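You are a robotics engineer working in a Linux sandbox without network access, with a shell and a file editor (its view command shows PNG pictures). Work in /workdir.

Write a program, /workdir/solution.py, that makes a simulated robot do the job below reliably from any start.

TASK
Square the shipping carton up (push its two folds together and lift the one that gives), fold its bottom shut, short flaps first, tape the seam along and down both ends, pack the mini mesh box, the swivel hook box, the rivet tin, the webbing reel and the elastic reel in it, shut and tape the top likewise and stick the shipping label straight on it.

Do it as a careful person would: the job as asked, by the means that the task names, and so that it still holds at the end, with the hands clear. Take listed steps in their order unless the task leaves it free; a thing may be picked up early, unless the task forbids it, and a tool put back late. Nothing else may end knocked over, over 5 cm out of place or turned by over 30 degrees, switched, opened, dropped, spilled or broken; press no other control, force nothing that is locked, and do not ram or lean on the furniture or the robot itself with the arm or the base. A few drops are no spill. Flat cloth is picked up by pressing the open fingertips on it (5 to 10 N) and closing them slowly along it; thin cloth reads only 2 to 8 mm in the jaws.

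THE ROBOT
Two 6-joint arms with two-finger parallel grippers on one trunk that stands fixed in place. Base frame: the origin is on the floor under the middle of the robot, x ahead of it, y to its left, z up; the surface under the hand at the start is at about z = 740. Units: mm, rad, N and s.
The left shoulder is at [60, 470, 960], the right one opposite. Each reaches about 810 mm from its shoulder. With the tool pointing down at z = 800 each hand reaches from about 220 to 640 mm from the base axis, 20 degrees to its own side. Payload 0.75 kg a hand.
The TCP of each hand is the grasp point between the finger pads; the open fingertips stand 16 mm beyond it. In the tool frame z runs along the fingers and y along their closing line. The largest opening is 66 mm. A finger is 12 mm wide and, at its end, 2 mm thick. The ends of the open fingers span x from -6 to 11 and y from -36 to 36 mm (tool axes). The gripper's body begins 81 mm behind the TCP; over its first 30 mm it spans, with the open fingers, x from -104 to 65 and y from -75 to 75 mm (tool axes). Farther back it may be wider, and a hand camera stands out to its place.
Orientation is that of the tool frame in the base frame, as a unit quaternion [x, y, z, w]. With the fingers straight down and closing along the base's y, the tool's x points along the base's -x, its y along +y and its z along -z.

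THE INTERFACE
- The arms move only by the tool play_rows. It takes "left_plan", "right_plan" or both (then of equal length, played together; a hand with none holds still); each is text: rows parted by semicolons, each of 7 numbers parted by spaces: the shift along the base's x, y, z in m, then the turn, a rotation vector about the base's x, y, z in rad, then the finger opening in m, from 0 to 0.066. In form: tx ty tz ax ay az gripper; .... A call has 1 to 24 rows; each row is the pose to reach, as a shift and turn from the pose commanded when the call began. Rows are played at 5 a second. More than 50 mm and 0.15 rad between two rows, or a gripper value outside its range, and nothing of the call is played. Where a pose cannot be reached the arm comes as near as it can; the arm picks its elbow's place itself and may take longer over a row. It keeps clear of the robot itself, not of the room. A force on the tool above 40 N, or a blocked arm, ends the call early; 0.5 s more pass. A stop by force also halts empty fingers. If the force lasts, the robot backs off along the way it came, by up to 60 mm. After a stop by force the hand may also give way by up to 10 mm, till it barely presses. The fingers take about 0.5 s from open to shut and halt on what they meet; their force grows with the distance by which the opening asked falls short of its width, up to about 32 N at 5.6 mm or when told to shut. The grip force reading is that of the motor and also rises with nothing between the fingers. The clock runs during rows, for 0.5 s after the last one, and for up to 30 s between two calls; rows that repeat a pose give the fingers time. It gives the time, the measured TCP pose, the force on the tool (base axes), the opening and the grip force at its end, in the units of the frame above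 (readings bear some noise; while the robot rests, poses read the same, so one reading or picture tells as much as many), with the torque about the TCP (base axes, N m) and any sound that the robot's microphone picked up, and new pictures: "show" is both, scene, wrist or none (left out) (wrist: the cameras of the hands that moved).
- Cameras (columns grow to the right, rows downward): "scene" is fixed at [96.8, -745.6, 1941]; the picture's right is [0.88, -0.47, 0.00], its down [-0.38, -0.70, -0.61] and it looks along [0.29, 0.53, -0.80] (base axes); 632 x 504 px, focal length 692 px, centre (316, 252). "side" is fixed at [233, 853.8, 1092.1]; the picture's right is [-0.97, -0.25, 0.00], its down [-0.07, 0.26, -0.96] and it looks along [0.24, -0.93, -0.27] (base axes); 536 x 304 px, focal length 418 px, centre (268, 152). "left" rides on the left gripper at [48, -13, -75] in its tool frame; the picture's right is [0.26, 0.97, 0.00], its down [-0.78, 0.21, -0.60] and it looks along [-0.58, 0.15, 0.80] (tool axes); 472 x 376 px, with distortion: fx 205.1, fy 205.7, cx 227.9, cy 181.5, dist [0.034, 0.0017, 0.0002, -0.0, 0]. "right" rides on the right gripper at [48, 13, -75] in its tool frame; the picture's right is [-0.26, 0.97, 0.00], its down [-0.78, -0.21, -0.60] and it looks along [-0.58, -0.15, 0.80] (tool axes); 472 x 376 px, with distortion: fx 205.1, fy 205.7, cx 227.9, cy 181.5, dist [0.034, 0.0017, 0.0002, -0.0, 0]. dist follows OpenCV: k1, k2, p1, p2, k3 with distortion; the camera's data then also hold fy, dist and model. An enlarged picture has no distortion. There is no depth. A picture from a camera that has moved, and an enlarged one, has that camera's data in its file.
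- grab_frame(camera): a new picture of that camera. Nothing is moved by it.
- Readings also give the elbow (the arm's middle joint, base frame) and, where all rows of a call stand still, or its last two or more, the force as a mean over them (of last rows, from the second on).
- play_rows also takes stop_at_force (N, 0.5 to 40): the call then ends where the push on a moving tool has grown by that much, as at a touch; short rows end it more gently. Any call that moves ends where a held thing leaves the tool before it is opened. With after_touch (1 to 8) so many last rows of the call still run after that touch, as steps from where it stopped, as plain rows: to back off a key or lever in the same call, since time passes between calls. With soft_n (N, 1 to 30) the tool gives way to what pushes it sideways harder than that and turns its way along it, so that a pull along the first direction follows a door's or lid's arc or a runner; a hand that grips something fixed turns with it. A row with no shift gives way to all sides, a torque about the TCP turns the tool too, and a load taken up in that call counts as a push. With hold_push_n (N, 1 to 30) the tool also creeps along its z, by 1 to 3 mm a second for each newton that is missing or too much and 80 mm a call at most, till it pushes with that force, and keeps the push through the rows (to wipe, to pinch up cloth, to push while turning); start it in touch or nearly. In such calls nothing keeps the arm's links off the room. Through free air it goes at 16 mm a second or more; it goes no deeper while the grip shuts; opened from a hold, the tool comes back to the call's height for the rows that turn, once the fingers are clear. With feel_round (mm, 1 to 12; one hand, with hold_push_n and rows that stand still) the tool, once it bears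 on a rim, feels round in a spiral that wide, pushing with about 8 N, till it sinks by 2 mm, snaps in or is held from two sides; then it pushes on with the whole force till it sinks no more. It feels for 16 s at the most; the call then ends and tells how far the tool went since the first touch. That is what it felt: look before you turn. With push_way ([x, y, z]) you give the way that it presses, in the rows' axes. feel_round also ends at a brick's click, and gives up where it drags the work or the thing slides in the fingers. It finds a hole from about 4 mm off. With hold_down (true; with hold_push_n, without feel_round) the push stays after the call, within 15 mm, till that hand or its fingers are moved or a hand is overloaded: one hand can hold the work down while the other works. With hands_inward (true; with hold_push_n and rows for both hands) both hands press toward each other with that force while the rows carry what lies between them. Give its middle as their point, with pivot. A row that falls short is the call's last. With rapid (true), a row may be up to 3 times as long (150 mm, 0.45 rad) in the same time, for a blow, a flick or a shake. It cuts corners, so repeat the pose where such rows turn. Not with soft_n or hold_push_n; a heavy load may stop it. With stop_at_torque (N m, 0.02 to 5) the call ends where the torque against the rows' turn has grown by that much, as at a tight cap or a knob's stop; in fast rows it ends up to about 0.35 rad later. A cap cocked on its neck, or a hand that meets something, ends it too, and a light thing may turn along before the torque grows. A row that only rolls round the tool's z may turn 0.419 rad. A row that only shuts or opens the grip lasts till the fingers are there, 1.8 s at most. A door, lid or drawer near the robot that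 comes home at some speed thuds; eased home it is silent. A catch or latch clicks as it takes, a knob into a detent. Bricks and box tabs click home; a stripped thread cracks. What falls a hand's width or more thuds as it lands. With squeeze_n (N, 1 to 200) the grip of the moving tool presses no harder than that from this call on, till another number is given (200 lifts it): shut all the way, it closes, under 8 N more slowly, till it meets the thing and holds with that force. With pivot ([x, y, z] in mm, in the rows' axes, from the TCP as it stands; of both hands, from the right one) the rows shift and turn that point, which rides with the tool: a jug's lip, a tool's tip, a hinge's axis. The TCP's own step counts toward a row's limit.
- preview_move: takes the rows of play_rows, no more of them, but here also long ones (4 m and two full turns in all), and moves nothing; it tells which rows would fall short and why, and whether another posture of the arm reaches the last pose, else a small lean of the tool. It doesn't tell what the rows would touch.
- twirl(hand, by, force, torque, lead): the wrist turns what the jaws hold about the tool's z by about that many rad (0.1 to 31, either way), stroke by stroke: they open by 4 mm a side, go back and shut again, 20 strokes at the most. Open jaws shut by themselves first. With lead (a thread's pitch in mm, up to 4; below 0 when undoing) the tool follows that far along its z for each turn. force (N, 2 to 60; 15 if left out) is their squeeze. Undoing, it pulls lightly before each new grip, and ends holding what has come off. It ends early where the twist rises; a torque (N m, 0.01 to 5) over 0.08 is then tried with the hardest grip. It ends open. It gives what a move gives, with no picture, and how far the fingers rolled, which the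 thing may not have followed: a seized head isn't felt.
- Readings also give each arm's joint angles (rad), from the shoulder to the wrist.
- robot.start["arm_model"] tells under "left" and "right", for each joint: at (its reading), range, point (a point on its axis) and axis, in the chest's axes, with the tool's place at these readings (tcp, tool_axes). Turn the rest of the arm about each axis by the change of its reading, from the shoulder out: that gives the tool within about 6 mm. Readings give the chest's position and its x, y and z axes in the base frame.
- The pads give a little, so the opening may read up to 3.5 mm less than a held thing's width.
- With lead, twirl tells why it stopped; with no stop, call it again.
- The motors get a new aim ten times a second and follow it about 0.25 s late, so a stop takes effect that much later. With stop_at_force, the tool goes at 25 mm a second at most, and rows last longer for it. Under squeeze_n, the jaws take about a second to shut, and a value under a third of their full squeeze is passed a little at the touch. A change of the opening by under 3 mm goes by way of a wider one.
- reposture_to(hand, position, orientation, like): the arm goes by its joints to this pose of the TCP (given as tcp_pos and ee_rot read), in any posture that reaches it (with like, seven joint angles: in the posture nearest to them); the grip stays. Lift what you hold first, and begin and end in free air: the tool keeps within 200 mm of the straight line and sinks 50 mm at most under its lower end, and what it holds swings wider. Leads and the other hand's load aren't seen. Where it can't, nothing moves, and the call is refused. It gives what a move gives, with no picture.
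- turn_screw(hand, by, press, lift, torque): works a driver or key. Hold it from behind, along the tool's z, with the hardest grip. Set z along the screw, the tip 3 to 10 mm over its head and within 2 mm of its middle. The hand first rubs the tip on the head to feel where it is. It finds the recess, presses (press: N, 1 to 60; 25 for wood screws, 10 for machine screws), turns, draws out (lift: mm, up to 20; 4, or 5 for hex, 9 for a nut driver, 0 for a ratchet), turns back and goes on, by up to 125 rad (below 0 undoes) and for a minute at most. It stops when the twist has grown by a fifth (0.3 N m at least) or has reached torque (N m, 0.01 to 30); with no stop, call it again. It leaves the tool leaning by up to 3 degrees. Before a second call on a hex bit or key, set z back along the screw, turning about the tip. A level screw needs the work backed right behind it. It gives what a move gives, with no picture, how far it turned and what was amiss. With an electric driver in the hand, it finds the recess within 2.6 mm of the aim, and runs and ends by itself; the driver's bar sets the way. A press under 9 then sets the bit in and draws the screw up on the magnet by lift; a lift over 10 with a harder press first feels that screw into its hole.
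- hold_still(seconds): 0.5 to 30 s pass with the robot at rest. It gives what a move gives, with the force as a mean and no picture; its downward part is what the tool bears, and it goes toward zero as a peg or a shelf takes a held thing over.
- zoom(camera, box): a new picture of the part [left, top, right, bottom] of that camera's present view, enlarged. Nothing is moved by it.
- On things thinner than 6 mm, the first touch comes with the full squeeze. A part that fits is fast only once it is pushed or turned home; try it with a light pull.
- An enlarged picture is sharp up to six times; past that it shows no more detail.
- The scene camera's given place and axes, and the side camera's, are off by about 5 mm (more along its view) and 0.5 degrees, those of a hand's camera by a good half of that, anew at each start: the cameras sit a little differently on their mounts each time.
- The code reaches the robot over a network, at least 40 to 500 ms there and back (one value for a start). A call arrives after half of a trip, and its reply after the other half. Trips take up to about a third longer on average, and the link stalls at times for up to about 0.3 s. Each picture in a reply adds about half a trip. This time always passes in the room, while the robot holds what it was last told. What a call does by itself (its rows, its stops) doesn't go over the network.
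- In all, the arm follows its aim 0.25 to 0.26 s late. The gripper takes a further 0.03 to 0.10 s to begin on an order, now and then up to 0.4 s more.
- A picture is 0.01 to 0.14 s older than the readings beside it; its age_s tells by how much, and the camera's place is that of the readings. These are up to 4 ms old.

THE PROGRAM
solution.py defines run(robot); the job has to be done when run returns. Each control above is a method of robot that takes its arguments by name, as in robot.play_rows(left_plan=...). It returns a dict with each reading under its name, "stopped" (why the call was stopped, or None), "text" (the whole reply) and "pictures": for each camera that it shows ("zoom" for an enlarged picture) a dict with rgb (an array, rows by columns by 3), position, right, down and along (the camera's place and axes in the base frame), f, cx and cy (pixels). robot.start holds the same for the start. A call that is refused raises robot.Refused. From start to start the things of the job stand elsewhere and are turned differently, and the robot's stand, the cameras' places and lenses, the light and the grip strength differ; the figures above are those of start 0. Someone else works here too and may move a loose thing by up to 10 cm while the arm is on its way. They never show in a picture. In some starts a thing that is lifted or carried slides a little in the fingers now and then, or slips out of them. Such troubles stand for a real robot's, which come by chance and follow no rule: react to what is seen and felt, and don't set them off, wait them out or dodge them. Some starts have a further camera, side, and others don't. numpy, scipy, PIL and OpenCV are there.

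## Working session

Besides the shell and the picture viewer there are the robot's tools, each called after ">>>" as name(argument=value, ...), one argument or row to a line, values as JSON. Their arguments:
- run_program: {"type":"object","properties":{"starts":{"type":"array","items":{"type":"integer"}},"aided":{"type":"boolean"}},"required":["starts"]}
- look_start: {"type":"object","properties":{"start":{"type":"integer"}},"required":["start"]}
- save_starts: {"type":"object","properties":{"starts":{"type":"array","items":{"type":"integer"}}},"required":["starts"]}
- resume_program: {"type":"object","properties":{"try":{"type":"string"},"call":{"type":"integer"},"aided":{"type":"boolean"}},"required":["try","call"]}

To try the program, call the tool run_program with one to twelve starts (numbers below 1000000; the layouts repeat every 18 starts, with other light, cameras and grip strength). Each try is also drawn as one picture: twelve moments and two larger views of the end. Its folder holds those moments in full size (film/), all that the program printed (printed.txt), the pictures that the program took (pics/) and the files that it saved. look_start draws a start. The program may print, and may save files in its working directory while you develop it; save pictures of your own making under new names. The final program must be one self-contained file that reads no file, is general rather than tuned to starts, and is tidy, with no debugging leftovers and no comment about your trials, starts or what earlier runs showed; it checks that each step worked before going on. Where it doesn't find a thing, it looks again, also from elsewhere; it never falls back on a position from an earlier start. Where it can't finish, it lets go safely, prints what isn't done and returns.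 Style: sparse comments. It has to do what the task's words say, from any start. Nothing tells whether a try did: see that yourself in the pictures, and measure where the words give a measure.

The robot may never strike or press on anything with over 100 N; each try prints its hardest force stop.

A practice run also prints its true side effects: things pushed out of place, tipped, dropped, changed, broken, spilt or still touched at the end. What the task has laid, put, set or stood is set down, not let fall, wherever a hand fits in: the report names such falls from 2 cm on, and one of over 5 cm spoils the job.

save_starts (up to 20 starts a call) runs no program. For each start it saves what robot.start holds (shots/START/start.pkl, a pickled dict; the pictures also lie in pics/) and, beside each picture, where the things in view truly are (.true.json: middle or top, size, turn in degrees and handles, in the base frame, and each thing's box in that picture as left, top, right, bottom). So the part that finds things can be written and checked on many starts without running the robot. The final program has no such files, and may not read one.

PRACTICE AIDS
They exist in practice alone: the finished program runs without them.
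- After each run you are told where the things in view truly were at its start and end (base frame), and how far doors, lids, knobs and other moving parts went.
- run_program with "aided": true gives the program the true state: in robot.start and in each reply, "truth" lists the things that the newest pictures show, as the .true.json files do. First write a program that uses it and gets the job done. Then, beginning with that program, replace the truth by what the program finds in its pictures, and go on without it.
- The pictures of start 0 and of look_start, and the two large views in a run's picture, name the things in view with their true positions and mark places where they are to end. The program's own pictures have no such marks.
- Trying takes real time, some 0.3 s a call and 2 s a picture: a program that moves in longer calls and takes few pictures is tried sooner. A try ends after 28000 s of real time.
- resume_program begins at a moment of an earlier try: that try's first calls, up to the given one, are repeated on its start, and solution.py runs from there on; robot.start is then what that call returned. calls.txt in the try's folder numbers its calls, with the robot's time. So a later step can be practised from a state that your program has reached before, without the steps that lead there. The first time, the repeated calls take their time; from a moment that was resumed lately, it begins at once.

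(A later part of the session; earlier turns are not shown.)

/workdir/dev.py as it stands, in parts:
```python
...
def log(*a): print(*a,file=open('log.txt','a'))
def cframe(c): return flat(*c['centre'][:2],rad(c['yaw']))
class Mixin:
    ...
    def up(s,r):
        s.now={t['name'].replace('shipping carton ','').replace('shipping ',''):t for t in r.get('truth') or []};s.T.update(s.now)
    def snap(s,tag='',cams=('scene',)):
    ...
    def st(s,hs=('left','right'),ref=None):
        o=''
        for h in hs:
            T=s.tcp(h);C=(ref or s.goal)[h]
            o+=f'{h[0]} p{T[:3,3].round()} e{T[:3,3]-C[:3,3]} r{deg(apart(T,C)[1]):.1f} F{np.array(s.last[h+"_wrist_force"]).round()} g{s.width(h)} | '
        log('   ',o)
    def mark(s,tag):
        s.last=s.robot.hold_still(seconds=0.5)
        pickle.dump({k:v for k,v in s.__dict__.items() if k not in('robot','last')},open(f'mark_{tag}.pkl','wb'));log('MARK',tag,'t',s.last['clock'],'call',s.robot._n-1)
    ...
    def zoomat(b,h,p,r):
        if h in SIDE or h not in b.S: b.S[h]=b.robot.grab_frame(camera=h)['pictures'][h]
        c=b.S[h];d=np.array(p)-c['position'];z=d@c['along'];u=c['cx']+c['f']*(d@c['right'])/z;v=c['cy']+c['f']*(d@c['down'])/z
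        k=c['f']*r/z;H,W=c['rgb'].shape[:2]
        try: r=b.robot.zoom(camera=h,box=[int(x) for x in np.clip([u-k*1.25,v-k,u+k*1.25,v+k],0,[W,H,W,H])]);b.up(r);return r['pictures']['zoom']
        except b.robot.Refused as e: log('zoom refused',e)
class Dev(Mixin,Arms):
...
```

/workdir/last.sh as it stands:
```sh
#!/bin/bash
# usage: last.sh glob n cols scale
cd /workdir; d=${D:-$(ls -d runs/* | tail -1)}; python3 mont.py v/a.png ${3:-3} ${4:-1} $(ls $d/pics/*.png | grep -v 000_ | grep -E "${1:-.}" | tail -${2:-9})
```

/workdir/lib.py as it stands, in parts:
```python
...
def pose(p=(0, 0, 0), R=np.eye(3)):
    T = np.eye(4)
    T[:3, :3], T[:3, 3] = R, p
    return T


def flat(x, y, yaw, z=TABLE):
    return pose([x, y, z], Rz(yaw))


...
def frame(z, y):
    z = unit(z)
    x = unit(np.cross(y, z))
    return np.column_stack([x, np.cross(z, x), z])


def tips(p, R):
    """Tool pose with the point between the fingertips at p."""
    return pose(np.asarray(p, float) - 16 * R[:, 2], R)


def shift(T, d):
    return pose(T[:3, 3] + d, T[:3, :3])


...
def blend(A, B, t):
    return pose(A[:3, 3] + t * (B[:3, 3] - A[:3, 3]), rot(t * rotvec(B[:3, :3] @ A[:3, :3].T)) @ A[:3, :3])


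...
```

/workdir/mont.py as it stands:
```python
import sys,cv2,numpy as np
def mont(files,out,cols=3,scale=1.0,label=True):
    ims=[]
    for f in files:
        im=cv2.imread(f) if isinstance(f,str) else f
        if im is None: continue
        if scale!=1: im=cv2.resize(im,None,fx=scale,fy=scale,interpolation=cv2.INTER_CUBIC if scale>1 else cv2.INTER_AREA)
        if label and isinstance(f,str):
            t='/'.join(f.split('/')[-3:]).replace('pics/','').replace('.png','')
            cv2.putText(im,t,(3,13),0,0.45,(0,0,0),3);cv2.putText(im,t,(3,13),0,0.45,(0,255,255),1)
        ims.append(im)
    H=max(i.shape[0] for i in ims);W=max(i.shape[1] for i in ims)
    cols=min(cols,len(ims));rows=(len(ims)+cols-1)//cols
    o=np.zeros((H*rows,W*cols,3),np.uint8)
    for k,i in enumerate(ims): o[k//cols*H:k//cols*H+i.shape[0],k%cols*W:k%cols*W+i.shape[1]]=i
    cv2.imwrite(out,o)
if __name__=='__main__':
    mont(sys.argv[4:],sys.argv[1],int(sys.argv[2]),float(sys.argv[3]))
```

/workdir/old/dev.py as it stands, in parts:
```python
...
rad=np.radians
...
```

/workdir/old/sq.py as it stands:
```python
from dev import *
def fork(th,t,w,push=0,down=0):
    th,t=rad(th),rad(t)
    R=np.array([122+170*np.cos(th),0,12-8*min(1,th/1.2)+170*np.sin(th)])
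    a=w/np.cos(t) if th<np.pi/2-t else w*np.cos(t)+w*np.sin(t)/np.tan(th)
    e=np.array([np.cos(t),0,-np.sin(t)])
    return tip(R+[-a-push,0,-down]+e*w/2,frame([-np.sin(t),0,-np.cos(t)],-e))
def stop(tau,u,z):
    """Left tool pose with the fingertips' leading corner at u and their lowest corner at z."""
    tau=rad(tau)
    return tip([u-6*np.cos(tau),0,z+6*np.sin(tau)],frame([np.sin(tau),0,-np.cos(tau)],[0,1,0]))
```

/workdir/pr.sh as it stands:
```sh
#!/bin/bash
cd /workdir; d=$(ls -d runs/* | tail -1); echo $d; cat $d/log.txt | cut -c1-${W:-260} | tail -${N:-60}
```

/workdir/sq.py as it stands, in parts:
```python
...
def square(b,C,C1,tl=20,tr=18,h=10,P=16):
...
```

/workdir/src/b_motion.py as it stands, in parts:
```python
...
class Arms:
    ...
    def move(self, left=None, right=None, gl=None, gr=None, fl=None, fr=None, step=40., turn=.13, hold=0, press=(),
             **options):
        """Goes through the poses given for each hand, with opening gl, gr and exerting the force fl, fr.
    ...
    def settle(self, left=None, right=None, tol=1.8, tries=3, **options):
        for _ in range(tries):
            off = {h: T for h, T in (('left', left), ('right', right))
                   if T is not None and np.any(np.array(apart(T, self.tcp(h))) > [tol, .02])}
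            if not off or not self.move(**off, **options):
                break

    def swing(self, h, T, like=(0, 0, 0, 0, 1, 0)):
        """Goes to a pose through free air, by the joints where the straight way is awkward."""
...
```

```bash
cd /workdir; W=170 ./pr.sh
```

```text
runs/034_start13
table -0.8872027925284556 2.6289937730279007
[lift] t=16.2 BW=166 carton[466  45 742]y-100.0t0 LW=14 
    l p[486. 174. 757.] e[-3.8 -4.1  0.8] r0.5 F[0. 9. 7.] g0.0 | r p[ 426. -203.  878.] e[ 2.7 -1.7  1.2] r1.0 F[-2. -8.  1.] g0.0 | 
[45] t=18.5 BW=136 carton[467  46 743]y-100.0t1 LW=44 
    l p[419.  82. 756.] e[-1.2 -1.1  0.1] r0.6 F[2. 8. 7.] g0.0 | r p[ 418. -298.  881.] e[-2.1  5.1  4.1] r1.1 F[ 6. -5.  2.] g0.0 | 
[shift] t=22.2 BW=134 carton[421 -48 743]y-91.0t1 LW=46 
    l p[418.  80. 759.] e[-2.  -5.6  4.6] r0.3 F[0. 7. 7.] g0.0 | r p[ 422. -182.  932.] e[1.5 8.4 8. ] r1.6 F[-0. -4. 12.] g0.0 | 
[88] t=25.2 BW=88 carton[421 -49 745]y-91.0t2 LW=92 RW=92 
    l p[418.  83. 759.] e[-2.3 -3.2  1.3] r0.2 F[ 3. -1. -5.] g0.0 | r p[ 420. -171.  932.] e[0.2 6.4 6.8] r1.7 F[-1. -2. 20.] g0.0 | 
[over] t=26.9 BW=87 carton[421 -49 742]y-91.0t0 LW=93 RW=93 
    l p[423. 248. 910.] e[0. 0. 0.] r0.0 F[ 1. -0. -3.] g0.0 | r p[ 420. -171.  932.] e[0.1 6.7 6.8] r1.6 F[-0. -2. 18.] g0.0 | 
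[alone] t=28.9 BW=87 carton[421 -49 742]y-91.0t0 LW=93 RW=93 
    r p[ 418. -128.  926.] e[-1.5  9.2  4.4] r1.4 F[-1.  1. 15.] g0.0 | 
[105] t=30.4 BW=73 carton[421 -49 742]y-91.0t0 LW=107 RW=107 
    r p[413. -89. 881.] e[ -6.6  -5.2 -16.2] r1.8 F[-6. -6.  1.] g0.0 | 
[125] t=32.0 BW=51 carton[417 -55 742]y-92.0t0 LW=129 RW=129 
    r p[431. -50. 869.] e[11.4 -9.8 15.3] r1.9 F[-10. -15.  28.] g0.0 | 
[146] t=33.8 BW=45 carton[434 -26 742]y-91.0t0 LW=135 RW=135 
[held] t=33.8 BW=45 carton[435 -24 742]y-91.0t0 LW=135 RW=135 
[rel] t=48.2 BW=87 carton[434 -22 742]y-92.0t0 LW=93 RW=93 
MARK sq t 49.4 call 34
```

```bash
cd /workdir; ./last.sh scene 6 3 .7; cp runs/034_start13/mark_sq.pkl resume.pkl
```

```text
(no output)
```

View /workdir/v/a.png

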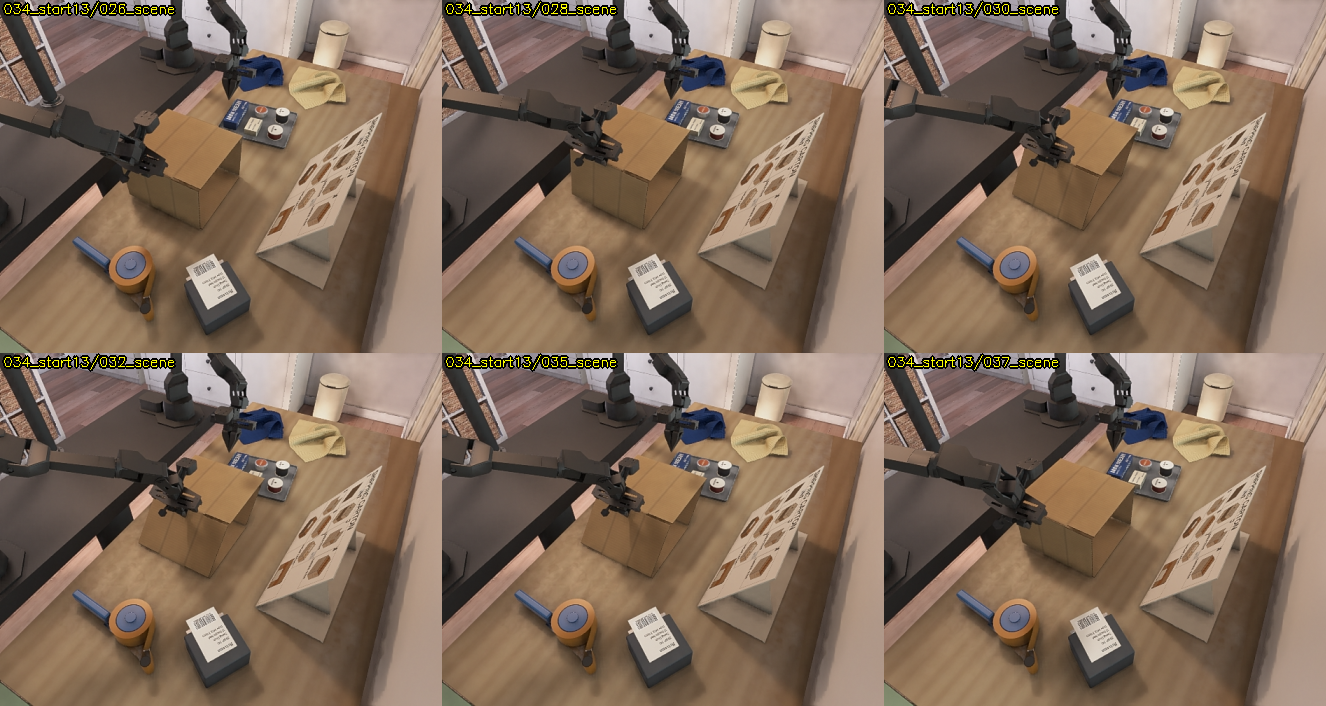

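```bash
cd /workdir
cat >> sq.py <<'E'
def pinch(K,h,z,t,flip,out=0):
    """K carton frame (x long, z to top); closing line along K.z or K.y"""
    pass
def hands(M,t,out=0):
    """M: x along u, y = closing line, origin pinch centre. t: tilt"""
    o={}
    for h,s in SIDE.items():
        R=frame([s*np.cos(rad(t)),0,-np.sin(rad(t))],[0,s,0])
        o[h]=M@tips([-s*(120+6*abs(np.sin(rad(t)))+out),0,0],R)
    return o
def rollx(a): return pose(R=rot(X*rad(a)))
def duo(b,rows,f,**k):
    return b.move(left=[hands(*r)['left'] for r in rows],right=[hands(*r)['right'] for r in rows],fl=[f*r[0][:3,0] for r in rows],fr=[-f*r[0][:3,0] for r in rows],**k)
def stand(b,C,C1):
    M0=C@pose([0,-18,87]);M1=C1@pose([0,0,136+18])
    duo(b,[(up(M0,130),50,50),(M0,35,25)],0,gl=45,gr=45);b.settle(**hands(M0,35,25));b.st()
    duo(b,[(M0,35,0)],0,step=10,press=both);duo(b,[(M0,35,0)],6);b.st()
    rows=[]
    for a in range(0,91,15):
        z=np.abs(np.sin(rad(a)))*(136+18)+np.cos(rad(a))*87+15
        M=blend(M0,M1,a/90);M[2,3]=TABLE+z
        rows.append((M@rollx(-a),35*max(0,1-a/60)))
    duo(b,rows,6,step=20);b.st();b.snap('up')
    M=M1@rollx(-90)
    duo(b,[(up(M,-3),0)],6,step=6);b.st();b.snap('down')
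    duo(b,[(up(M,-3),0)],0,press=both);duo(b,[(up(M,-3),0,25)],0,step=15);b.snap('rel')
    return M
E
cat > solution.py <<'E'
import sys
sys.path.insert(0,'/workdir')
from sq import *
@guard
def run(robot):
    b=Dev(robot);b.snap()
    M=stand(b,cframe(b.T['carton']),flat(400,0,rad(-90)))
    H=hands(up(M,0),0,60)
    b.move(**H);b.move(left=pose([330,260,1020],frame(-Z,Y)),right=pose([330,-260,1020],frame(-Z,Y)));b.snap('away')
    log({k:v for k,v in b.T.items() if 'carton'==k or 'inside' in k or 'bottom flap' in k})
    b.mark('st')
E
```

```text
(no output)
```

>>> resume_program(
  try="runs/034_start13",
  call=34,
  aided=true,
)

```text
start 13: the program ran to its end; ended at 68 s after 16 calls; force stops 0; side effects: none; picture: runs/035_start13/film.png
truly, at the start (base frame, mm): shipping carton middle [465.0, 38.0, 742.0], turned -100.0 degrees; mini mesh box middle [406.0, 343.0, 762.0], turned 97.0 degrees; shipping carton inside top [421.0, 46.0, 828.0], turned -100.0 degrees; swivel hook box middle [496.0, 309.0, 757.0], turned 97.0 degrees; rivet tin middle [484.0, 410.0, 756.0], turned 97.0 degrees; webbing reel middle [583.0, 314.0, 759.0], turned 97.0 degrees; elastic reel middle [571.0, 413.0, 765.0], turned 97.0 degrees; shipping label middle [672.0, -316.0, 815.0], turned -122.0 degrees; picking tray middle [496.0, 354.0, 746.0], turned 97.0 degrees; shipping carton back bottom flap middle [342.0, -112.0, 752.0], turned to 0.0 degrees (shut 90.0, open 0.0); shipping carton front bottom flap middle [373.0, 55.0, 742.0], turned to 0.0 degrees (shut 90.0, open 0.0); shipping carton back wall middle [435.0, -129.0, 752.0], turned to 178.0 degrees (shut 90.0, open 0.0); shipping carton left bottom flap middle [383.0, 89.0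, 749.0], turned to 0.0 degrees (shut 90.0, open 0.0); shipping carton left wall middle [471.0, 73.0, 749.0], turned to 2.0 degrees (shut 90.0, open 0.0); shipping carton left top flap middle [560.0, 57.0, 749.0], turned to 0.0 degrees (shut 90.0, open 0.0); shipping carton back top flap middle [527.0, -146.0, 752.0], turned to 0.0 degrees (shut 90.0, open 0.0)
truly, at the end (base frame, mm): shipping carton middle [361.0, -21.0, 742.0], turned -73.0 degrees; mini mesh box middle [406.0, 343.0, 762.0], turned 97.0 degrees; shipping carton inside top [319.0, -34.0, 828.0], turned -73.0 degrees; swivel hook box middle [496.0, 309.0, 757.0], turned 97.0 degrees; rivet tin middle [484.0, 410.0, 756.0], turned 97.0 degrees; webbing reel middle [583.0, 314.0, 759.0], turned 97.0 degrees; elastic reel middle [571.0, 413.0, 765.0], turned 97.0 degrees; shipping label middle [672.0, -316.0, 815.0], turned -122.0 degrees; shipping carton back bottom flap middle [292.0, -114.0, 901.0], turned to 0.1 degrees (shut 90.0, open 0.0); shipping carton right bottom flap middle [322.0, -196.0, 821.0], turned to 1.2 degrees (shut 90.0, open 0.0); shipping carton back wall middle [381.0, -86.0, 901.0], turned to 113.7 degrees (shut 90.0, open 0.0); shipping carton right wall middle [408.0, -170.0, 821.0], turned to 66.3 degrees (shut 90.0, open 0.0); shipping carton left top flap middle [421.0, 90.0, 823.0], turned to -0.8 degrees (shut 90.0, open 0.0); shipping carton back top flap middle [471.0, -58.0, 901.0], turned to 0.1 degrees (shut 90.0, open 0.0); shipping carton left wall middle [335.0, 63.0, 822.0], turned to 66.3 degrees (shut 90.0, open 0.0); shipping carton right top flap middle [493.0, -143.0, 821.0], turned to -0.0 degrees (shut 90.0, open 0.0)
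truly, parts that move: shipping carton back bottom flap turns from 90 (shut) to 0 (open) degrees: 0 at the start, 0 to 0.1 on the way, 0.1 at the end; shipping carton front bottom flap turns from 90 (shut) to 0 (open) degrees: 0 at the start, 0 to 0.1 on the way, 0.1 at the end; shipping carton back wall turns from 90 (shut) to 0 (open) degrees: 178 at the start, 45 to 178 on the way, 113.7 at the end; shipping carton left bottom flap turns from 90 (shut) to 0 (open) degrees: 0 at the start, 0 to 0 on the way, 0 at the end; shipping carton left wall turns from 90 (shut) to 0 (open) degrees: 2 at the start, 2 to 135.1 on the way, 66.3 at the end; shipping carton left top flap turns from 90 (shut) to 0 (open) degrees: 0 at the start, -1 to 0 on the way, -0.8 at the end; shipping carton back top flap turns from 90 (shut) to 0 (open) degrees: 0 at the start, 0 to 0.1 on the way, 0.1 at the end; shipping carton right top flap turns from 90 (shut) to 0 (open) degrees: -0 at the start, -0 to -0 on the way, -0 at the end
```

```bash
cd /workdir; W=1500 ./pr.sh;./last.sh scene 4 2 .9
```

```text
runs/035_start13
resumed
[] t=49.5 BW=86 carton[434 -29 742]y-90.0t0 LW=94 RW=94 
    l p[415. 133. 836.] e[0. 0. 0.] r0.0 F[-5.  1.  2.] g44.9 | r p[ 416. -190.  836.] e[0. 0. 0.] r0.0 F[-5. -1.  2.] g45.1 | 
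    l p[418. 111. 838.] e[1.5 3.4 1.3] r0.5 F[-4. 11.  4.] g44.9 | r p[ 420. -168.  837.] e[ 3.5 -2.7  0.5] r1.3 F[ -5. -10.   2.] g45.2 | 
    l p[394. 128. 912.] e[-5.7 -7.6  3.5] r1.5 F[ 3. -1.  3.] g44.6 | r p[ 395. -126.  912.] e[-4.6 10.2  3.1] r1.3 F[-3. -4.  2.] g45.0 | 
[up] t=59.1 carton[367  30 854]y-65.0t59 FTF=4 LW=48 RBF=2 RW=48 
    l p[395. 128. 895.] e[-4.8 -7.6  3.9] r1.4 F[-4.  4.  5.] g44.6 | r p[ 394. -125.  895.] e[-5.9 10.7  3.9] r1.6 F[-5. -2.  4.] g45.0 | 
[down] t=60.4 carton[367  30 849]y-65.0t55 FTF=4 LW=44 RBF=2 RW=44 
[rel] t=62.4 carton[346  13 813]y-61.0t33 FTF=2 LW=68 RW=68 
[away] t=66.4 BW=114 carton[361 -21 742]y-73.0t0 LW=66 RW=66 
{'carton': {'name': 'shipping carton', 'centre': [361.0, -21.0, 742.0], 'size': [240.0, 101.0, 4.0], 'yaw': -73.0, 'tilt': 0, 'foot_top_z': [740.0, 743.0]}, 'inside': {'name': 'shipping carton inside', 'top': [319.0, -34.0, 828.0], 'size': [228.0, 158.0], 'yaw': -73.0}, 'back bottom flap': {'name': 'shipping carton back bottom flap', 'centre': [292.0, -114.0, 901.0], 'handles': [[270.0, -161.0, 901.0]], 'moves': 'turns', 'axis': [0.3, -0.95, 0.0], 'pivot': [333.0, -101.0, 901.0], 'now': 0.1, 'shut_open': [90.0, 0.0]}, 'front bottom flap': {'name': 'shipping carton front bottom flap', 'centre': [318.0, 7.0, 926.0], 'handles': [[284.0, 34.0, 955.0]], 'moves': 'turns', 'axis': [-0.43, 0.9, 0.0], 'pivot': [340.0, 18.0, 891.0], 'now': 0.1, 'shut_open': [90.0, 0.0]}, 'left bottom flap': {'name': 'shipping carton left bottom flap', 'centre': [275.0, 77.0, 930.0], 'handles': [[267.0, 61.0, 971.0]], 'moves': 'turns', 'axis': [0.62, -0.08, 0.78], 'pivot': [307.0, 95.0, 907.0], 'now': 0.0, 'shut_open': [90.0, 0.0]}, 'right bottom flap': {'name': 'shipping carton right bottom flap', 'centre': [322.0, -196.0, 821.0], 'handles':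 [[285.0, -195.0, 796.0]], 'moves': 'turns', 'axis': [-0.12, 0.38, -0.92], 'pivot': [363.0, -183.0, 821.0], 'now': 1.2, 'shut_open': [90.0, 0.0]}}
MARK st t 67.8 call 16
```

View /workdir/v/a.png

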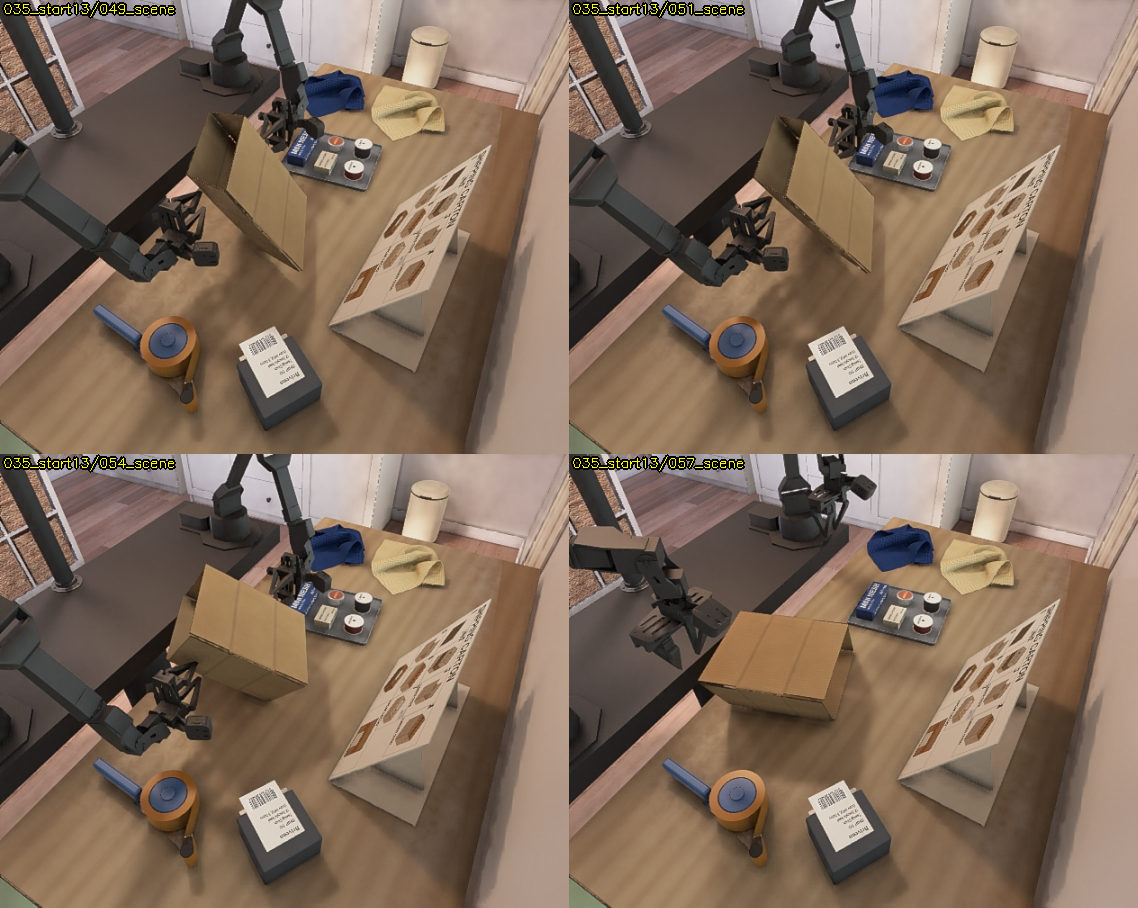

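```bash
cd /workdir; ls runs/035_start13/film; python3 mont.py v/a.png 3 .7 $(ls runs/035_start13/film/* | sed -n 2,7p)
```

```text
00_0s.png
01_5s.png
02_10s.png
03_22s.png
04_29s.png
05_45s.png
06_50s.png
07_55s.png
08_59s.png
09_62s.png
10_67s.png
11_68s.png
```

View /workdir/v/a.png

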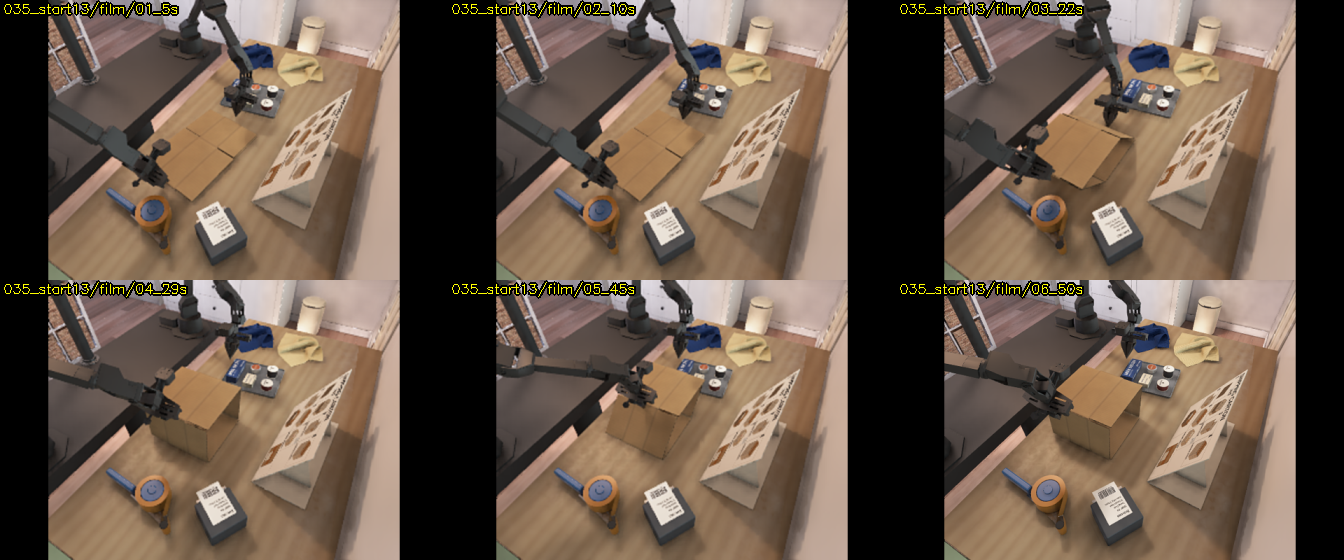

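```bash
cd /workdir; python3 - <<'E'
s=open('sq.py').read()
s=s.replace("""    duo(b,rows,6,step=20);b.st();b.snap('up')""","""    b.snap('pinched')
    for r in rows: duo(b,[r],6,step=20);b.st();b.snap('up');b.zoomat('scene',r[0][:3,3],260)""")
open('sq.py','w').write(s)
E
sed -i '/log({k/d' solution.py
```

```text
(no output)
```

>>> resume_program(
  try="runs/034_start13",
  call=34,
  aided=true,
)

```text
start 13: the program ran to its end; ended at 72 s after 37 calls; force stops 0; side effects: none; picture: runs/036_start13/film.png
truly, at the start (base frame, mm): shipping carton middle [465.0, 38.0, 742.0], turned -100.0 degrees; mini mesh box middle [406.0, 343.0, 762.0], turned 97.0 degrees; shipping carton inside top [421.0, 46.0, 828.0], turned -100.0 degrees; swivel hook box middle [496.0, 309.0, 757.0], turned 97.0 degrees; rivet tin middle [484.0, 410.0, 756.0], turned 97.0 degrees; webbing reel middle [583.0, 314.0, 759.0], turned 97.0 degrees; elastic reel middle [571.0, 413.0, 765.0], turned 97.0 degrees; shipping label middle [672.0, -316.0, 815.0], turned -122.0 degrees; picking tray middle [496.0, 354.0, 746.0], turned 97.0 degrees; shipping carton back bottom flap middle [342.0, -112.0, 752.0], turned to 0.0 degrees (shut 90.0, open 0.0); shipping carton front bottom flap middle [373.0, 55.0, 742.0], turned to 0.0 degrees (shut 90.0, open 0.0); shipping carton back wall middle [435.0, -129.0, 752.0], turned to 178.0 degrees (shut 90.0, open 0.0); shipping carton left bottom flap middle [383.0, 89.0, 749.0], turned to 0.0 degrees (shut 90.0, open 0.0); shipping carton left wall middle [471.0, 73.0, 749.0], turned to 2.0 degrees (shut 90.0, open 0.0); shipping carton left top flap middle [560.0, 57.0, 749.0], turned to 0.0 degrees (shut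 90.0, open 0.0); shipping carton back top flap middle [527.0, -146.0, 752.0], turned to 0.0 degrees (shut 90.0, open 0.0)
truly, at the end (base frame, mm): shipping carton middle [356.0, -25.0, 742.0], turned -73.0 degrees; mini mesh box middle [406.0, 343.0, 762.0], turned 97.0 degrees; shipping carton inside top [314.0, -38.0, 828.0], turned -73.0 degrees; swivel hook box middle [496.0, 309.0, 757.0], turned 97.0 degrees; rivet tin middle [484.0, 410.0, 756.0], turned 97.0 degrees; webbing reel middle [583.0, 314.0, 759.0], turned 97.0 degrees; elastic reel middle [571.0, 413.0, 765.0], turned 97.0 degrees; shipping label middle [672.0, -316.0, 815.0], turned -122.0 degrees; shipping carton back bottom flap middle [288.0, -122.0, 899.0], turned to 0.1 degrees (shut 90.0, open 0.0); shipping carton back wall middle [378.0, -94.0, 899.0], turned to 115.3 degrees (shut 90.0, open 0.0); shipping carton right bottom flap middle [316.0, -201.0, 820.0], turned to 1.2 degrees (shut 90.0, open 0.0); shipping carton right wall middle [402.0, -176.0, 820.0], turned to 64.7 degrees (shut 90.0, open 0.0); shipping carton back top flap middle [467.0, -67.0, 899.0], turned to 0.0 degrees (shut 90.0, open 0.0); shipping carton right top flap middle [488.0, -150.0, 820.0], turned to -0.0 degrees (shut 90.0, open 0.0); shipping carton left top flap middle [418.0, 83.0, 821.0], turned to 0.1 degrees (shut 90.0, open 0.0); shipping carton left wall middle [332.0, 57.0, 821.0], turned to 64.7 degrees (shut 90.0, open 0.0)
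truly, parts that move: shipping carton back bottom flap turns from 90 (shut) to 0 (open) degrees: 0 at the start, 0 to 0.1 on the way, 0.1 at the end; shipping carton front bottom flap turns from 90 (shut) to 0 (open) degrees: 0 at the start, 0 to 0.1 on the way, 0.1 at the end; shipping carton back wall turns from 90 (shut) to 0 (open) degrees: 178 at the start, 86.2 to 178 on the way, 115.3 at the end; shipping carton left bottom flap turns from 90 (shut) to 0 (open) degrees: 0 at the start, 0 to 0 on the way, 0 at the end; shipping carton left wall turns from 90 (shut) to 0 (open) degrees: 2 at the start, 2 to 93.8 on the way, 64.7 at the end; shipping carton left top flap turns from 90 (shut) to 0 (open) degrees: 0 at the start, -0.6 to 0.1 on the way, 0.1 at the end; shipping carton back top flap turns from 90 (shut) to 0 (open) degrees: 0 at the start, 0 to 0 on the way, 0 at the end; shipping carton right wall turns from 90 (shut) to 0 (open) degrees: 93.5 at the start, 48.8 to 93.8 on the way, 64.7 at the end
```

```bash
cd /workdir; W=170 ./pr.sh;./last.sh zoom 7 4 .55
```

```text
runs/036_start13
resumed
[] t=49.5 BW=86 carton[434 -29 742]y-90.0t0 LW=94 RW=94 
    l p[416. 133. 835.] e[0. 0. 0.] r0.0 F[-5.  1.  2.] g44.9 | r p[ 416. -191.  836.] e[0. 0. 0.] r0.0 F[-5. -1.  2.] g45.1 | 
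    l p[418. 111. 837.] e[2.1 3.5 1.1] r0.1 F[-4. 11.  4.] g44.9 | r p[ 419. -168.  837.] e[ 3.  -2.8  0.5] r1.2 F[-4. -9.  1.] g45.2 | 
[pinched] t=54.4 BW=87 carton[437 -29 742]y-90.0t0 LW=93 RW=93 
    l p[418. 109. 851.] e[ 1.8  1.4 -0.6] r0.8 F[-2.  7. -5.] g45.0 | r p[ 418. -167.  851.] e[ 2.2 -1.8  0.2] r0.9 F[ 1. -7. -4.] g44.9 | 
[up] t=55.3 BW=104 carton[441  -7 762]y-86.0t3 LW=76 RW=76 
    l p[411. 105. 888.] e[-4.3 -7.6  2.3] r0.9 F[-4.  2.  3.] g45.0 | r p[ 410. -152.  889.] e[-5.   9.6  2.9] r1.0 F[-6. -3.  0.] g44.9 | 
[up] t=56.7 BW=123 carton[411  10 811]y-79.0t26 LW=57 RW=57 
    l p[409. 109. 913.] e[-3.8 -8.5  1.3] r0.5 F[0. 0. 2.] g45.0 | r p[ 410. -146.  914.] e[-3.6 10.9  2.8] r1.0 F[-6. -2.  2.] g45.3 | 
[up] t=58.1 BW=125 carton[393  12 844]y-72.0t50 LW=55 RW=55 
    l p[406. 114. 927.] e[-3.8 -8.  -0. ] r0.6 F[ 3. -1. -0.] g45.0 | r p[ 404. -139.  929.] e[-5.4 11.8  2.1] r0.9 F[ 3. -1.  1.] g44.8 | 
[up] t=59.6 BW=125 carton[382  16 855]y-73.0t58 LW=55 RW=55 
    l p[402. 119. 932.] e[-3.5 -7.2 -0.1] r0.9 F[ 5. -1. -4.] g45.0 | r p[ 400. -135.  934.] e[-5.  10.7  1.6] r1.2 F[ 4.  0. -1.] g45.1 | 
[up] t=61.0 BW=125 carton[373  19 861]y-71.0t63 LW=55 RBF=2 RW=55 
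    l p[398. 123. 929.] e[-4.5 -8.6  2.8] r0.8 F[0. 0. 3.] g45.0 | r p[ 398. -131.  930.] e[-4.9  9.9  3.4] r1.2 F[ 0. -1.  3.] g45.2 | 
[up] t=62.5 BW=127 carton[369  22 861]y-69.0t64 LW=53 RBF=2 RW=53 
    l p[395. 127. 913.] e[-4.7 -8.8  3.8] r1.0 F[2. 0. 4.] g45.0 | r p[ 395. -126.  912.] e[-5.1 10.1  3. ] r1.2 F[-4. -4.  3.] g45.2 | 
[up] t=63.8 carton[369  26 858]y-66.0t61 FTF=4 LW=49 RBF=2 RW=49 
    l p[395. 128. 895.] e[-5.  -7.9  3.6] r1.2 F[-4.  2.  4.] g45.0 | r p[ 394. -124.  894.] e[-6.3 11.6  2.9] r1.9 F[-5. -2.  3.] g45.2 | 
[down] t=65.2 carton[365  22 854]y-66.0t59 FTF=4 LW=49 RW=49 
[rel] t=67.2 carton[339  14 800]y-59.0t27 FTF=3 LW=70 RBF=2 RW=70 
[away] t=71.2 BW=115 carton[356 -25 742]y-73.0t0 LW=65 RW=65 
MARK st t 72.4 call 37
```

View /workdir/v/a.png

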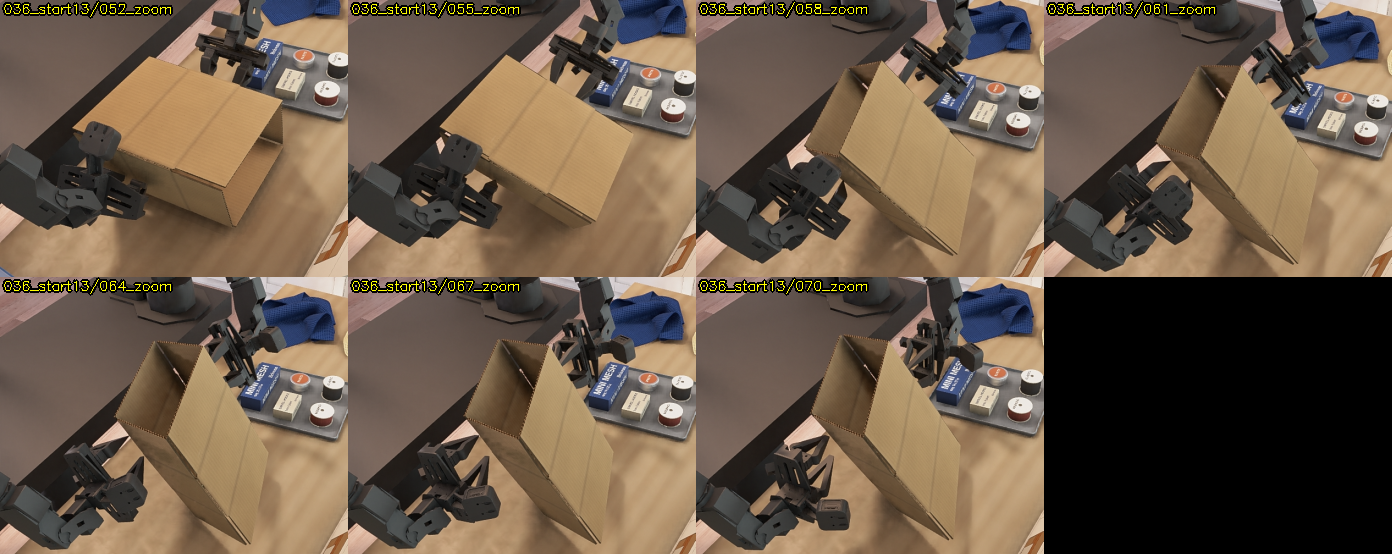

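```bash
cd /workdir
python3 - <<'E'
s=open('sq.py').read()
s=s[:s.index('def stand(')]+'''def stand(b,C,C1):
    M0=C@pose([0,0,132])@rollx(90)
    b.move(right=shift(up(b.tcp('right'),30),60*C[:3,0]))
    duo(b,[(up(M0,90),10,70),(M0,0,25)],0,gl=52,gr=52);b.settle(**hands(M0,0,25));b.st()
    duo(b,[(M0,0,0)],0,step=10,press=both);duo(b,[(M0,0,0)],5);b.st();b.snap('pinched')
    M1=C1@pose([0,45,136]);rows=[]
    for a in range(0,91,15):
        M=blend(C,M1,a/90);M[2,3]=TABLE+np.sin(rad(a))*136+np.cos(rad(a))*132+15
        rows.append((M@rollx(90-a),0))
    duo(b,rows,5,step=20);b.st();b.snap('up')
    duo(b,[(up(M1,-3),0)],5,step=6);b.st();b.snap('down')
    duo(b,[(up(M1,-3),0)],0,press=both);duo(b,[(up(M1,-3),0,25)],0,step=15);b.snap('rel')
    return M1
'''
open('sq.py','w').write(s)
E
```

```text
(no output)
```

>>> resume_program(
  try="runs/034_start13",
  call=34,
  aided=true,
)

```text
start 13: the program ran to its end; ended at 51 s after 2 calls; force stops 0; side effects: none; picture: runs/037_start13/film.png
truly, at the start (base frame, mm): shipping carton middle [465.0, 38.0, 742.0], turned -100.0 degrees; mini mesh box middle [406.0, 343.0, 762.0], turned 97.0 degrees; shipping carton inside top [421.0, 46.0, 828.0], turned -100.0 degrees; swivel hook box middle [496.0, 309.0, 757.0], turned 97.0 degrees; rivet tin middle [484.0, 410.0, 756.0], turned 97.0 degrees; webbing reel middle [583.0, 314.0, 759.0], turned 97.0 degrees; elastic reel middle [571.0, 413.0, 765.0], turned 97.0 degrees; shipping label middle [672.0, -316.0, 815.0], turned -122.0 degrees; picking tray middle [496.0, 354.0, 746.0], turned 97.0 degrees; shipping carton back bottom flap middle [342.0, -112.0, 752.0], turned to 0.0 degrees (shut 90.0, open 0.0); shipping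 carton front bottom flap middle [373.0, 55.0, 742.0], turned to 0.0 degrees (shut 90.0, open 0.0); shipping carton back wall middle [435.0, -129.0, 752.0], turned to 178.0 degrees (shut 90.0, open 0.0); shipping carton left bottom flap middle [383.0, 89.0, 749.0], turned to 0.0 degrees (shut 90.0, open 0.0); shipping carton left wall middle [471.0, 73.0, 749.0], turned to 2.0 degrees (shut 90.0, open 0.0); shipping carton left top flap middle [560.0, 57.0, 749.0], turned to 0.0 degrees (shut 90.0, open 0.0); shipping carton back top flap middle [527.0, -146.0, 752.0], turned to 0.0 degrees (shut 90.0, open 0.0)
truly, at the end (base frame, mm): shipping carton middle [434.0, -29.0, 742.0], turned -90.0 degrees; mini mesh box middle [406.0, 343.0, 762.0], turned 97.0 degrees; swivel hook box middle [496.0, 309.0, 757.0], turned 97.0 degrees; rivet tin middle [484.0, 410.0, 756.0], turned 97.0 degrees; webbing reel middle [583.0, 314.0, 759.0], turned 97.0 degrees; elastic reel middle [571.0, 413.0, 765.0], turned 97.0 degrees; shipping label middle [672.0, -316.0, 815.0], turned -122.0 degrees; shipping carton left wall middle [435.0, 98.0, 828.0], turned to 93.5 degrees (shut 90.0, open 0.0); shipping carton left bottom flap middle [345.0, 98.0, 828.0], turned to 0.0 degrees (shut 90.0, open 0.0); shipping carton left top flap middle [525.0, 97.0, 828.0], turned to 0.0 degrees (shut 90.0, open 0.0); shipping carton right wall middle [434.0, -146.0, 829.0], turned to 93.5 degrees (shut 90.0, open 0.0); shipping carton right bottom flap middle [344.0, -145.0, 828.0], turned to -0.0 degrees (shut 90.0, open 0.0); picking tray middle [496.0, 354.0, 746.0], turned 97.0 degrees; shipping carton right top flap middle [524.0, -147.0, 828.0], turned to -0.0 degrees (shut 90.0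, open 0.0); shipping carton back wall middle [435.0, -19.0, 915.0], turned to 86.5 degrees (shut 90.0, open 0.0); blue tape gun middle [433.0, -377.0, 769.0], turned -5.0 degrees
truly, parts that move: shipping carton back bottom flap turns from 90 (shut) to 0 (open) degrees: 0 at the start, 0 to 0 on the way, 0 at the end; shipping carton front bottom flap turns from 90 (shut) to 0 (open) degrees: 0 at the start, 0 to 0 on the way, 0 at the end; shipping carton back wall turns from 90 (shut) to 0 (open) degrees: 178 at the start, 86.5 to 178 on the way, 86.5 at the end; shipping carton left bottom flap turns from 90 (shut) to 0 (open) degrees: 0 at the start, 0 to 0 on the way, 0 at the end; shipping carton left wall turns from 90 (shut) to 0 (open) degrees: 2 at the start, 2 to 93.5 on the way, 93.5 at the end; shipping carton left top flap turns from 90 (shut) to 0 (open) degrees: 0 at the start, 0 to 0 on the way, 0 at the end; shipping carton back top flap turns from 90 (shut) to 0 (open) degrees: 0 at the start, 0 to 0 on the way, 0 at the end; shipping carton right wall turns from 90 (shut) to 0 (open) degrees: 93.5 at the start, 93.5 to 93.5 on the way, 93.5 at the end
```

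```bash
cd /workdir; W=170 ./pr.sh;./last.sh scene 4 2 .8
```

```text
runs/037_start13
resumed
[] t=49.5 BW=86 carton[434 -29 742]y-90.0t0 LW=94 RW=94 
dev.py", line 47, in run
    try: f(robot)
         ~^^^^^^^
  File "solution.py", line 7, in run
    M=stand(b,cframe(b.T['carton']),flat(400,0,rad(-90)))
  File "/workdir/sq.py", line 53, in stand
    duo(b,[(up(M0,90),10,70),(M0,0,25)],0,gl=52,gr=52);b.settle(**hands(M0,0,25));b.st()
    ~~~^^^^^^^^^^^^^^^^^^^^^^^^^^^^^^^^^^^^^^^^^^^^^^^
  File "/workdir/sq.py", line 49, in duo
    return b.move(left=[hands(*r)['left'] for r in rows],right=[hands(*r)['right'] for r in rows],fl=[f*r[0][:3,0] for r in rows],fr=[-f*r[0][:3,0] for r in rows],**k)
           ~~~~~~^^^^^^^^^^^^^^^^^^^^^^^^^^^^^^^^^^^^^^^^^^^^^^^^^^^^^^^^^^^^^^^^^^^^^^^^^^^^^^^^^^^^^^^^^^^^^^^^^^^^^^^^^^^^^^^^^^^^^^^^^^^^^^^^^^^^^^^^^^^^^^^^^^^^^^
  File "/workdir/lib.py", line 248, in move
    raise Failed('the %s hand cannot reach %s' % (h, nxt[h][0][:3, 3].round()))
lib.Failed: the left hand cannot reach [431. 178. 962.]
```

View /workdir/v/a.png

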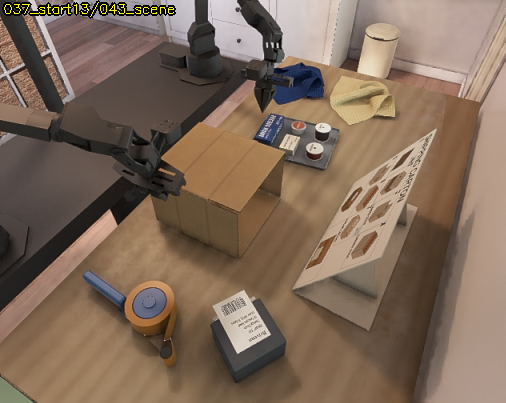

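```bash
cd /workdir; cat > t.py <<'E'
from sq import *
for h in both:
  for t in (0,):
    for a in range(-180,180,45):
        T=hands(flat(410,-20,rad(-90),900)@rollx(a),t)[h]
        print(h,t,a,deg(ik(h,T,[0,0,0,0,1.5,0])).round(),deg(ik(h,T,[0,0,0,0,-1.5,0])).round())
E
python3 t.py
```

```text
left 0 -180 [ 24.  38. 112. 111.  78.  28.] [  24.   38.  112.  -69.  -78. -152.]
left 0 -135 [ 24.  38. 112. 111.  78. -17.] [ 24.  38. 112. -69. -78. 163.]
left 0 -90 [ 24.  38. 112. 111.  78. -62.] [ 24.  38. 112. -69. -78. 118.]
left 0 -45 [  24.   38.  112.  111.   78. -107.] [ 24.  38. 112. -69. -78.  73.]
left 0 0 [  24.   38.  112.  111.   78. -152.] [ 24.  38. 112. -69. -78.  28.]
left 0 45 [ 24.  38. 112. 111.  78. 163.] [ 24.  38. 112. -69. -78. -17.]
left 0 90 [ 24.  38. 112. 111.  78. 118.] [ 24.  38. 112. -69. -78. -62.]
left 0 135 [ 24.  38. 112. 111.  78.  73.] [  24.   38.  112.  -69.  -78. -107.]
right 0 -180 [ 18.  37. 115. 106.  82.  27.] [  18.   37.  115.  -74.  -82. -153.]
right 0 -135 [ 18.  37. 115. 106.  82. -18.] [ 18.  37. 115. -74. -82. 162.]
right 0 -90 [ 18.  37. 115. 106.  82. -63.] [ 18.  37. 115. -74. -82. 117.]
right 0 -45 [  18.   37.  115.  106.   82. -108.] [ 18.  37. 115. -74. -82.  72.]
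right 0 0 [  18.   37.  115.  106.   82. -153.] [ 18.  37. 115. -74. -82.  27.]
right 0 45 [ 18.  37. 115. 106.  82. 162.] [ 18.  37. 115. -74. -82. -18.]
right 0 90 [ 18.  37. 115. 106.  82. 117.] [ 18.  37. 115. -74. -82. -63.]
right 0 135 [ 18.  37. 115. 106.  82.  72.] [  18.   37.  115.  -74.  -82. -108.]
```

```bash
cd /workdir; python3 - <<'E'
s=open('sq.py').read()
s=s.replace("M0=C@pose([0,0,132])@rollx(90)","M0=C@pose([0,0,132])@rollx(-90)").replace("rows.append((M@rollx(90-a),0))","rows.append((M@rollx(-90-a),-30*a/90))")
s=s.replace("    duo(b,[(up(M1,-3),0)],5","    M1=M1@rollx(180)\n    duo(b,[(up(M1,-3),0)],5").replace("(up(M1,-3),0","(up(M1,-3),-30").replace("(up(M0,90),10,70)","(up(M0,90),0,60)")
s=s.replace("    duo(b,[(up(M0,90),0,60),","    for h,T in hands(up(M0,90),0,60).items(): b.swing(h,T)\n    duo(b,[")
open('sq.py','w').write(s)
E
sed -i 's/H=hands(up(M,0),0,60)/H=hands(up(M,30),-30,70)/' solution.py
```

```text
(no output)
```

>>> resume_program(
  try="runs/034_start13",
  call=34,
  aided=true,
)

```text
start 13: the program ran to its end; ended at 76 s after 21 calls; force stops 0; side effects: none; picture: runs/038_start13/film.png
truly, at the start (base frame, mm): shipping carton middle [465.0, 38.0, 742.0], turned -100.0 degrees; mini mesh box middle [406.0, 343.0, 762.0], turned 97.0 degrees; shipping carton inside top [421.0, 46.0, 828.0], turned -100.0 degrees; swivel hook box middle [496.0, 309.0, 757.0], turned 97.0 degrees; rivet tin middle [484.0, 410.0, 756.0], turned 97.0 degrees; webbing reel middle [583.0, 314.0, 759.0], turned 97.0 degrees; elastic reel middle [571.0, 413.0, 765.0], turned 97.0 degrees; shipping label middle [672.0, -316.0, 815.0], turned -122.0 degrees; picking tray middle [496.0, 354.0, 746.0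], turned 97.0 degrees; shipping carton back bottom flap middle [342.0, -112.0, 752.0], turned to 0.0 degrees (shut 90.0, open 0.0); shipping carton front bottom flap middle [373.0, 55.0, 742.0], turned to 0.0 degrees (shut 90.0, open 0.0); shipping carton back wall middle [435.0, -129.0, 752.0], turned to 178.0 degrees (shut 90.0, open 0.0); shipping carton left bottom flap middle [383.0, 89.0, 749.0], turned to 0.0 degrees (shut 90.0, open 0.0); shipping carton left wall middle [471.0, 73.0, 749.0], turned to 2.0 degrees (shut 90.0, open 0.0); shipping carton left top flap middle [560.0, 57.0, 749.0], turned to 0.0 degrees (shut 90.0, open 0.0); shipping carton back top flap middle [527.0, -146.0, 752.0], turned to 0.0 degrees (shut 90.0, open 0.0)
truly, at the end (base frame, mm): shipping carton middle [337.0, 1.0, 876.0], turned -91.0 degrees; mini mesh box middle [406.0, 343.0, 762.0], turned 97.0 degrees; shipping carton inside top [424.0, -1.0, 921.0], turned -91.0 degrees; swivel hook box middle [496.0, 309.0, 757.0], turned 97.0 degrees; rivet tin middle [484.0, 410.0, 756.0], turned 97.0 degrees; webbing reel middle [583.0, 314.0, 759.0], turned 97.0 degrees; elastic reel middle [571.0, 413.0, 765.0], turned 97.0 degrees; shipping label middle [672.0, -316.0, 815.0], turned -122.0 degrees; shipping carton left bottom flap middle [426.0, 126.0, 966.0], turned to 0.0 degrees (shut 90.0, open 0.0); shipping carton right bottom flap middle [422.0, -118.0, 966.0], turned to -0.0 degrees (shut 90.0, open 0.0); shipping carton left wall middle [426.0, 126.0, 876.0], turned to 93.2 degrees (shut 90.0, open 0.0); shipping carton right wall middle [422.0, -118.0, 876.0], turned to 93.2 degrees (shut 90.0, open 0.0); shipping carton front bottom flap middle [337.0, 1.0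, 970.0], turned to 0.1 degrees (shut 90.0, open 0.0); shipping carton left top flap middle [426.0, 126.0, 787.0], turned to 0.0 degrees (shut 90.0, open 0.0); shipping carton right top flap middle [422.0, -118.0, 787.0], turned to -0.3 degrees (shut 90.0, open 0.0); blue tape gun middle [433.0, -377.0, 769.0], turned -5.0 degrees
truly, parts that move: shipping carton back bottom flap turns from 90 (shut) to 0 (open) degrees: 0 at the start, 0 to 0 on the way, 0 at the end; shipping carton front bottom flap turns from 90 (shut) to 0 (open) degrees: 0 at the start, 0 to 0.1 on the way, 0.1 at the end; shipping carton back wall turns from 90 (shut) to 0 (open) degrees: 178 at the start, 86.5 to 178 on the way, 86.8 at the end; shipping carton left bottom flap turns from 90 (shut) to 0 (open) degrees: 0 at the start, 0 to 0 on the way, 0 at the end; shipping carton left wall turns from 90 (shut) to 0 (open) degrees: 2 at the start, 2 to 93.5 on the way, 93.2 at the end; shipping carton left top flap turns from 90 (shut) to 0 (open) degrees: 0 at the start, 0 to 0 on the way, 0 at the end; shipping carton back top flap turns from 90 (shut) to 0 (open) degrees: 0 at the start, 0 to 0 on the way, 0 at the end; shipping carton right wall turns from 90 (shut) to 0 (open) degrees: 93.5 at the start, 89.8 to 93.5 on the way, 93.2 at the end
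```

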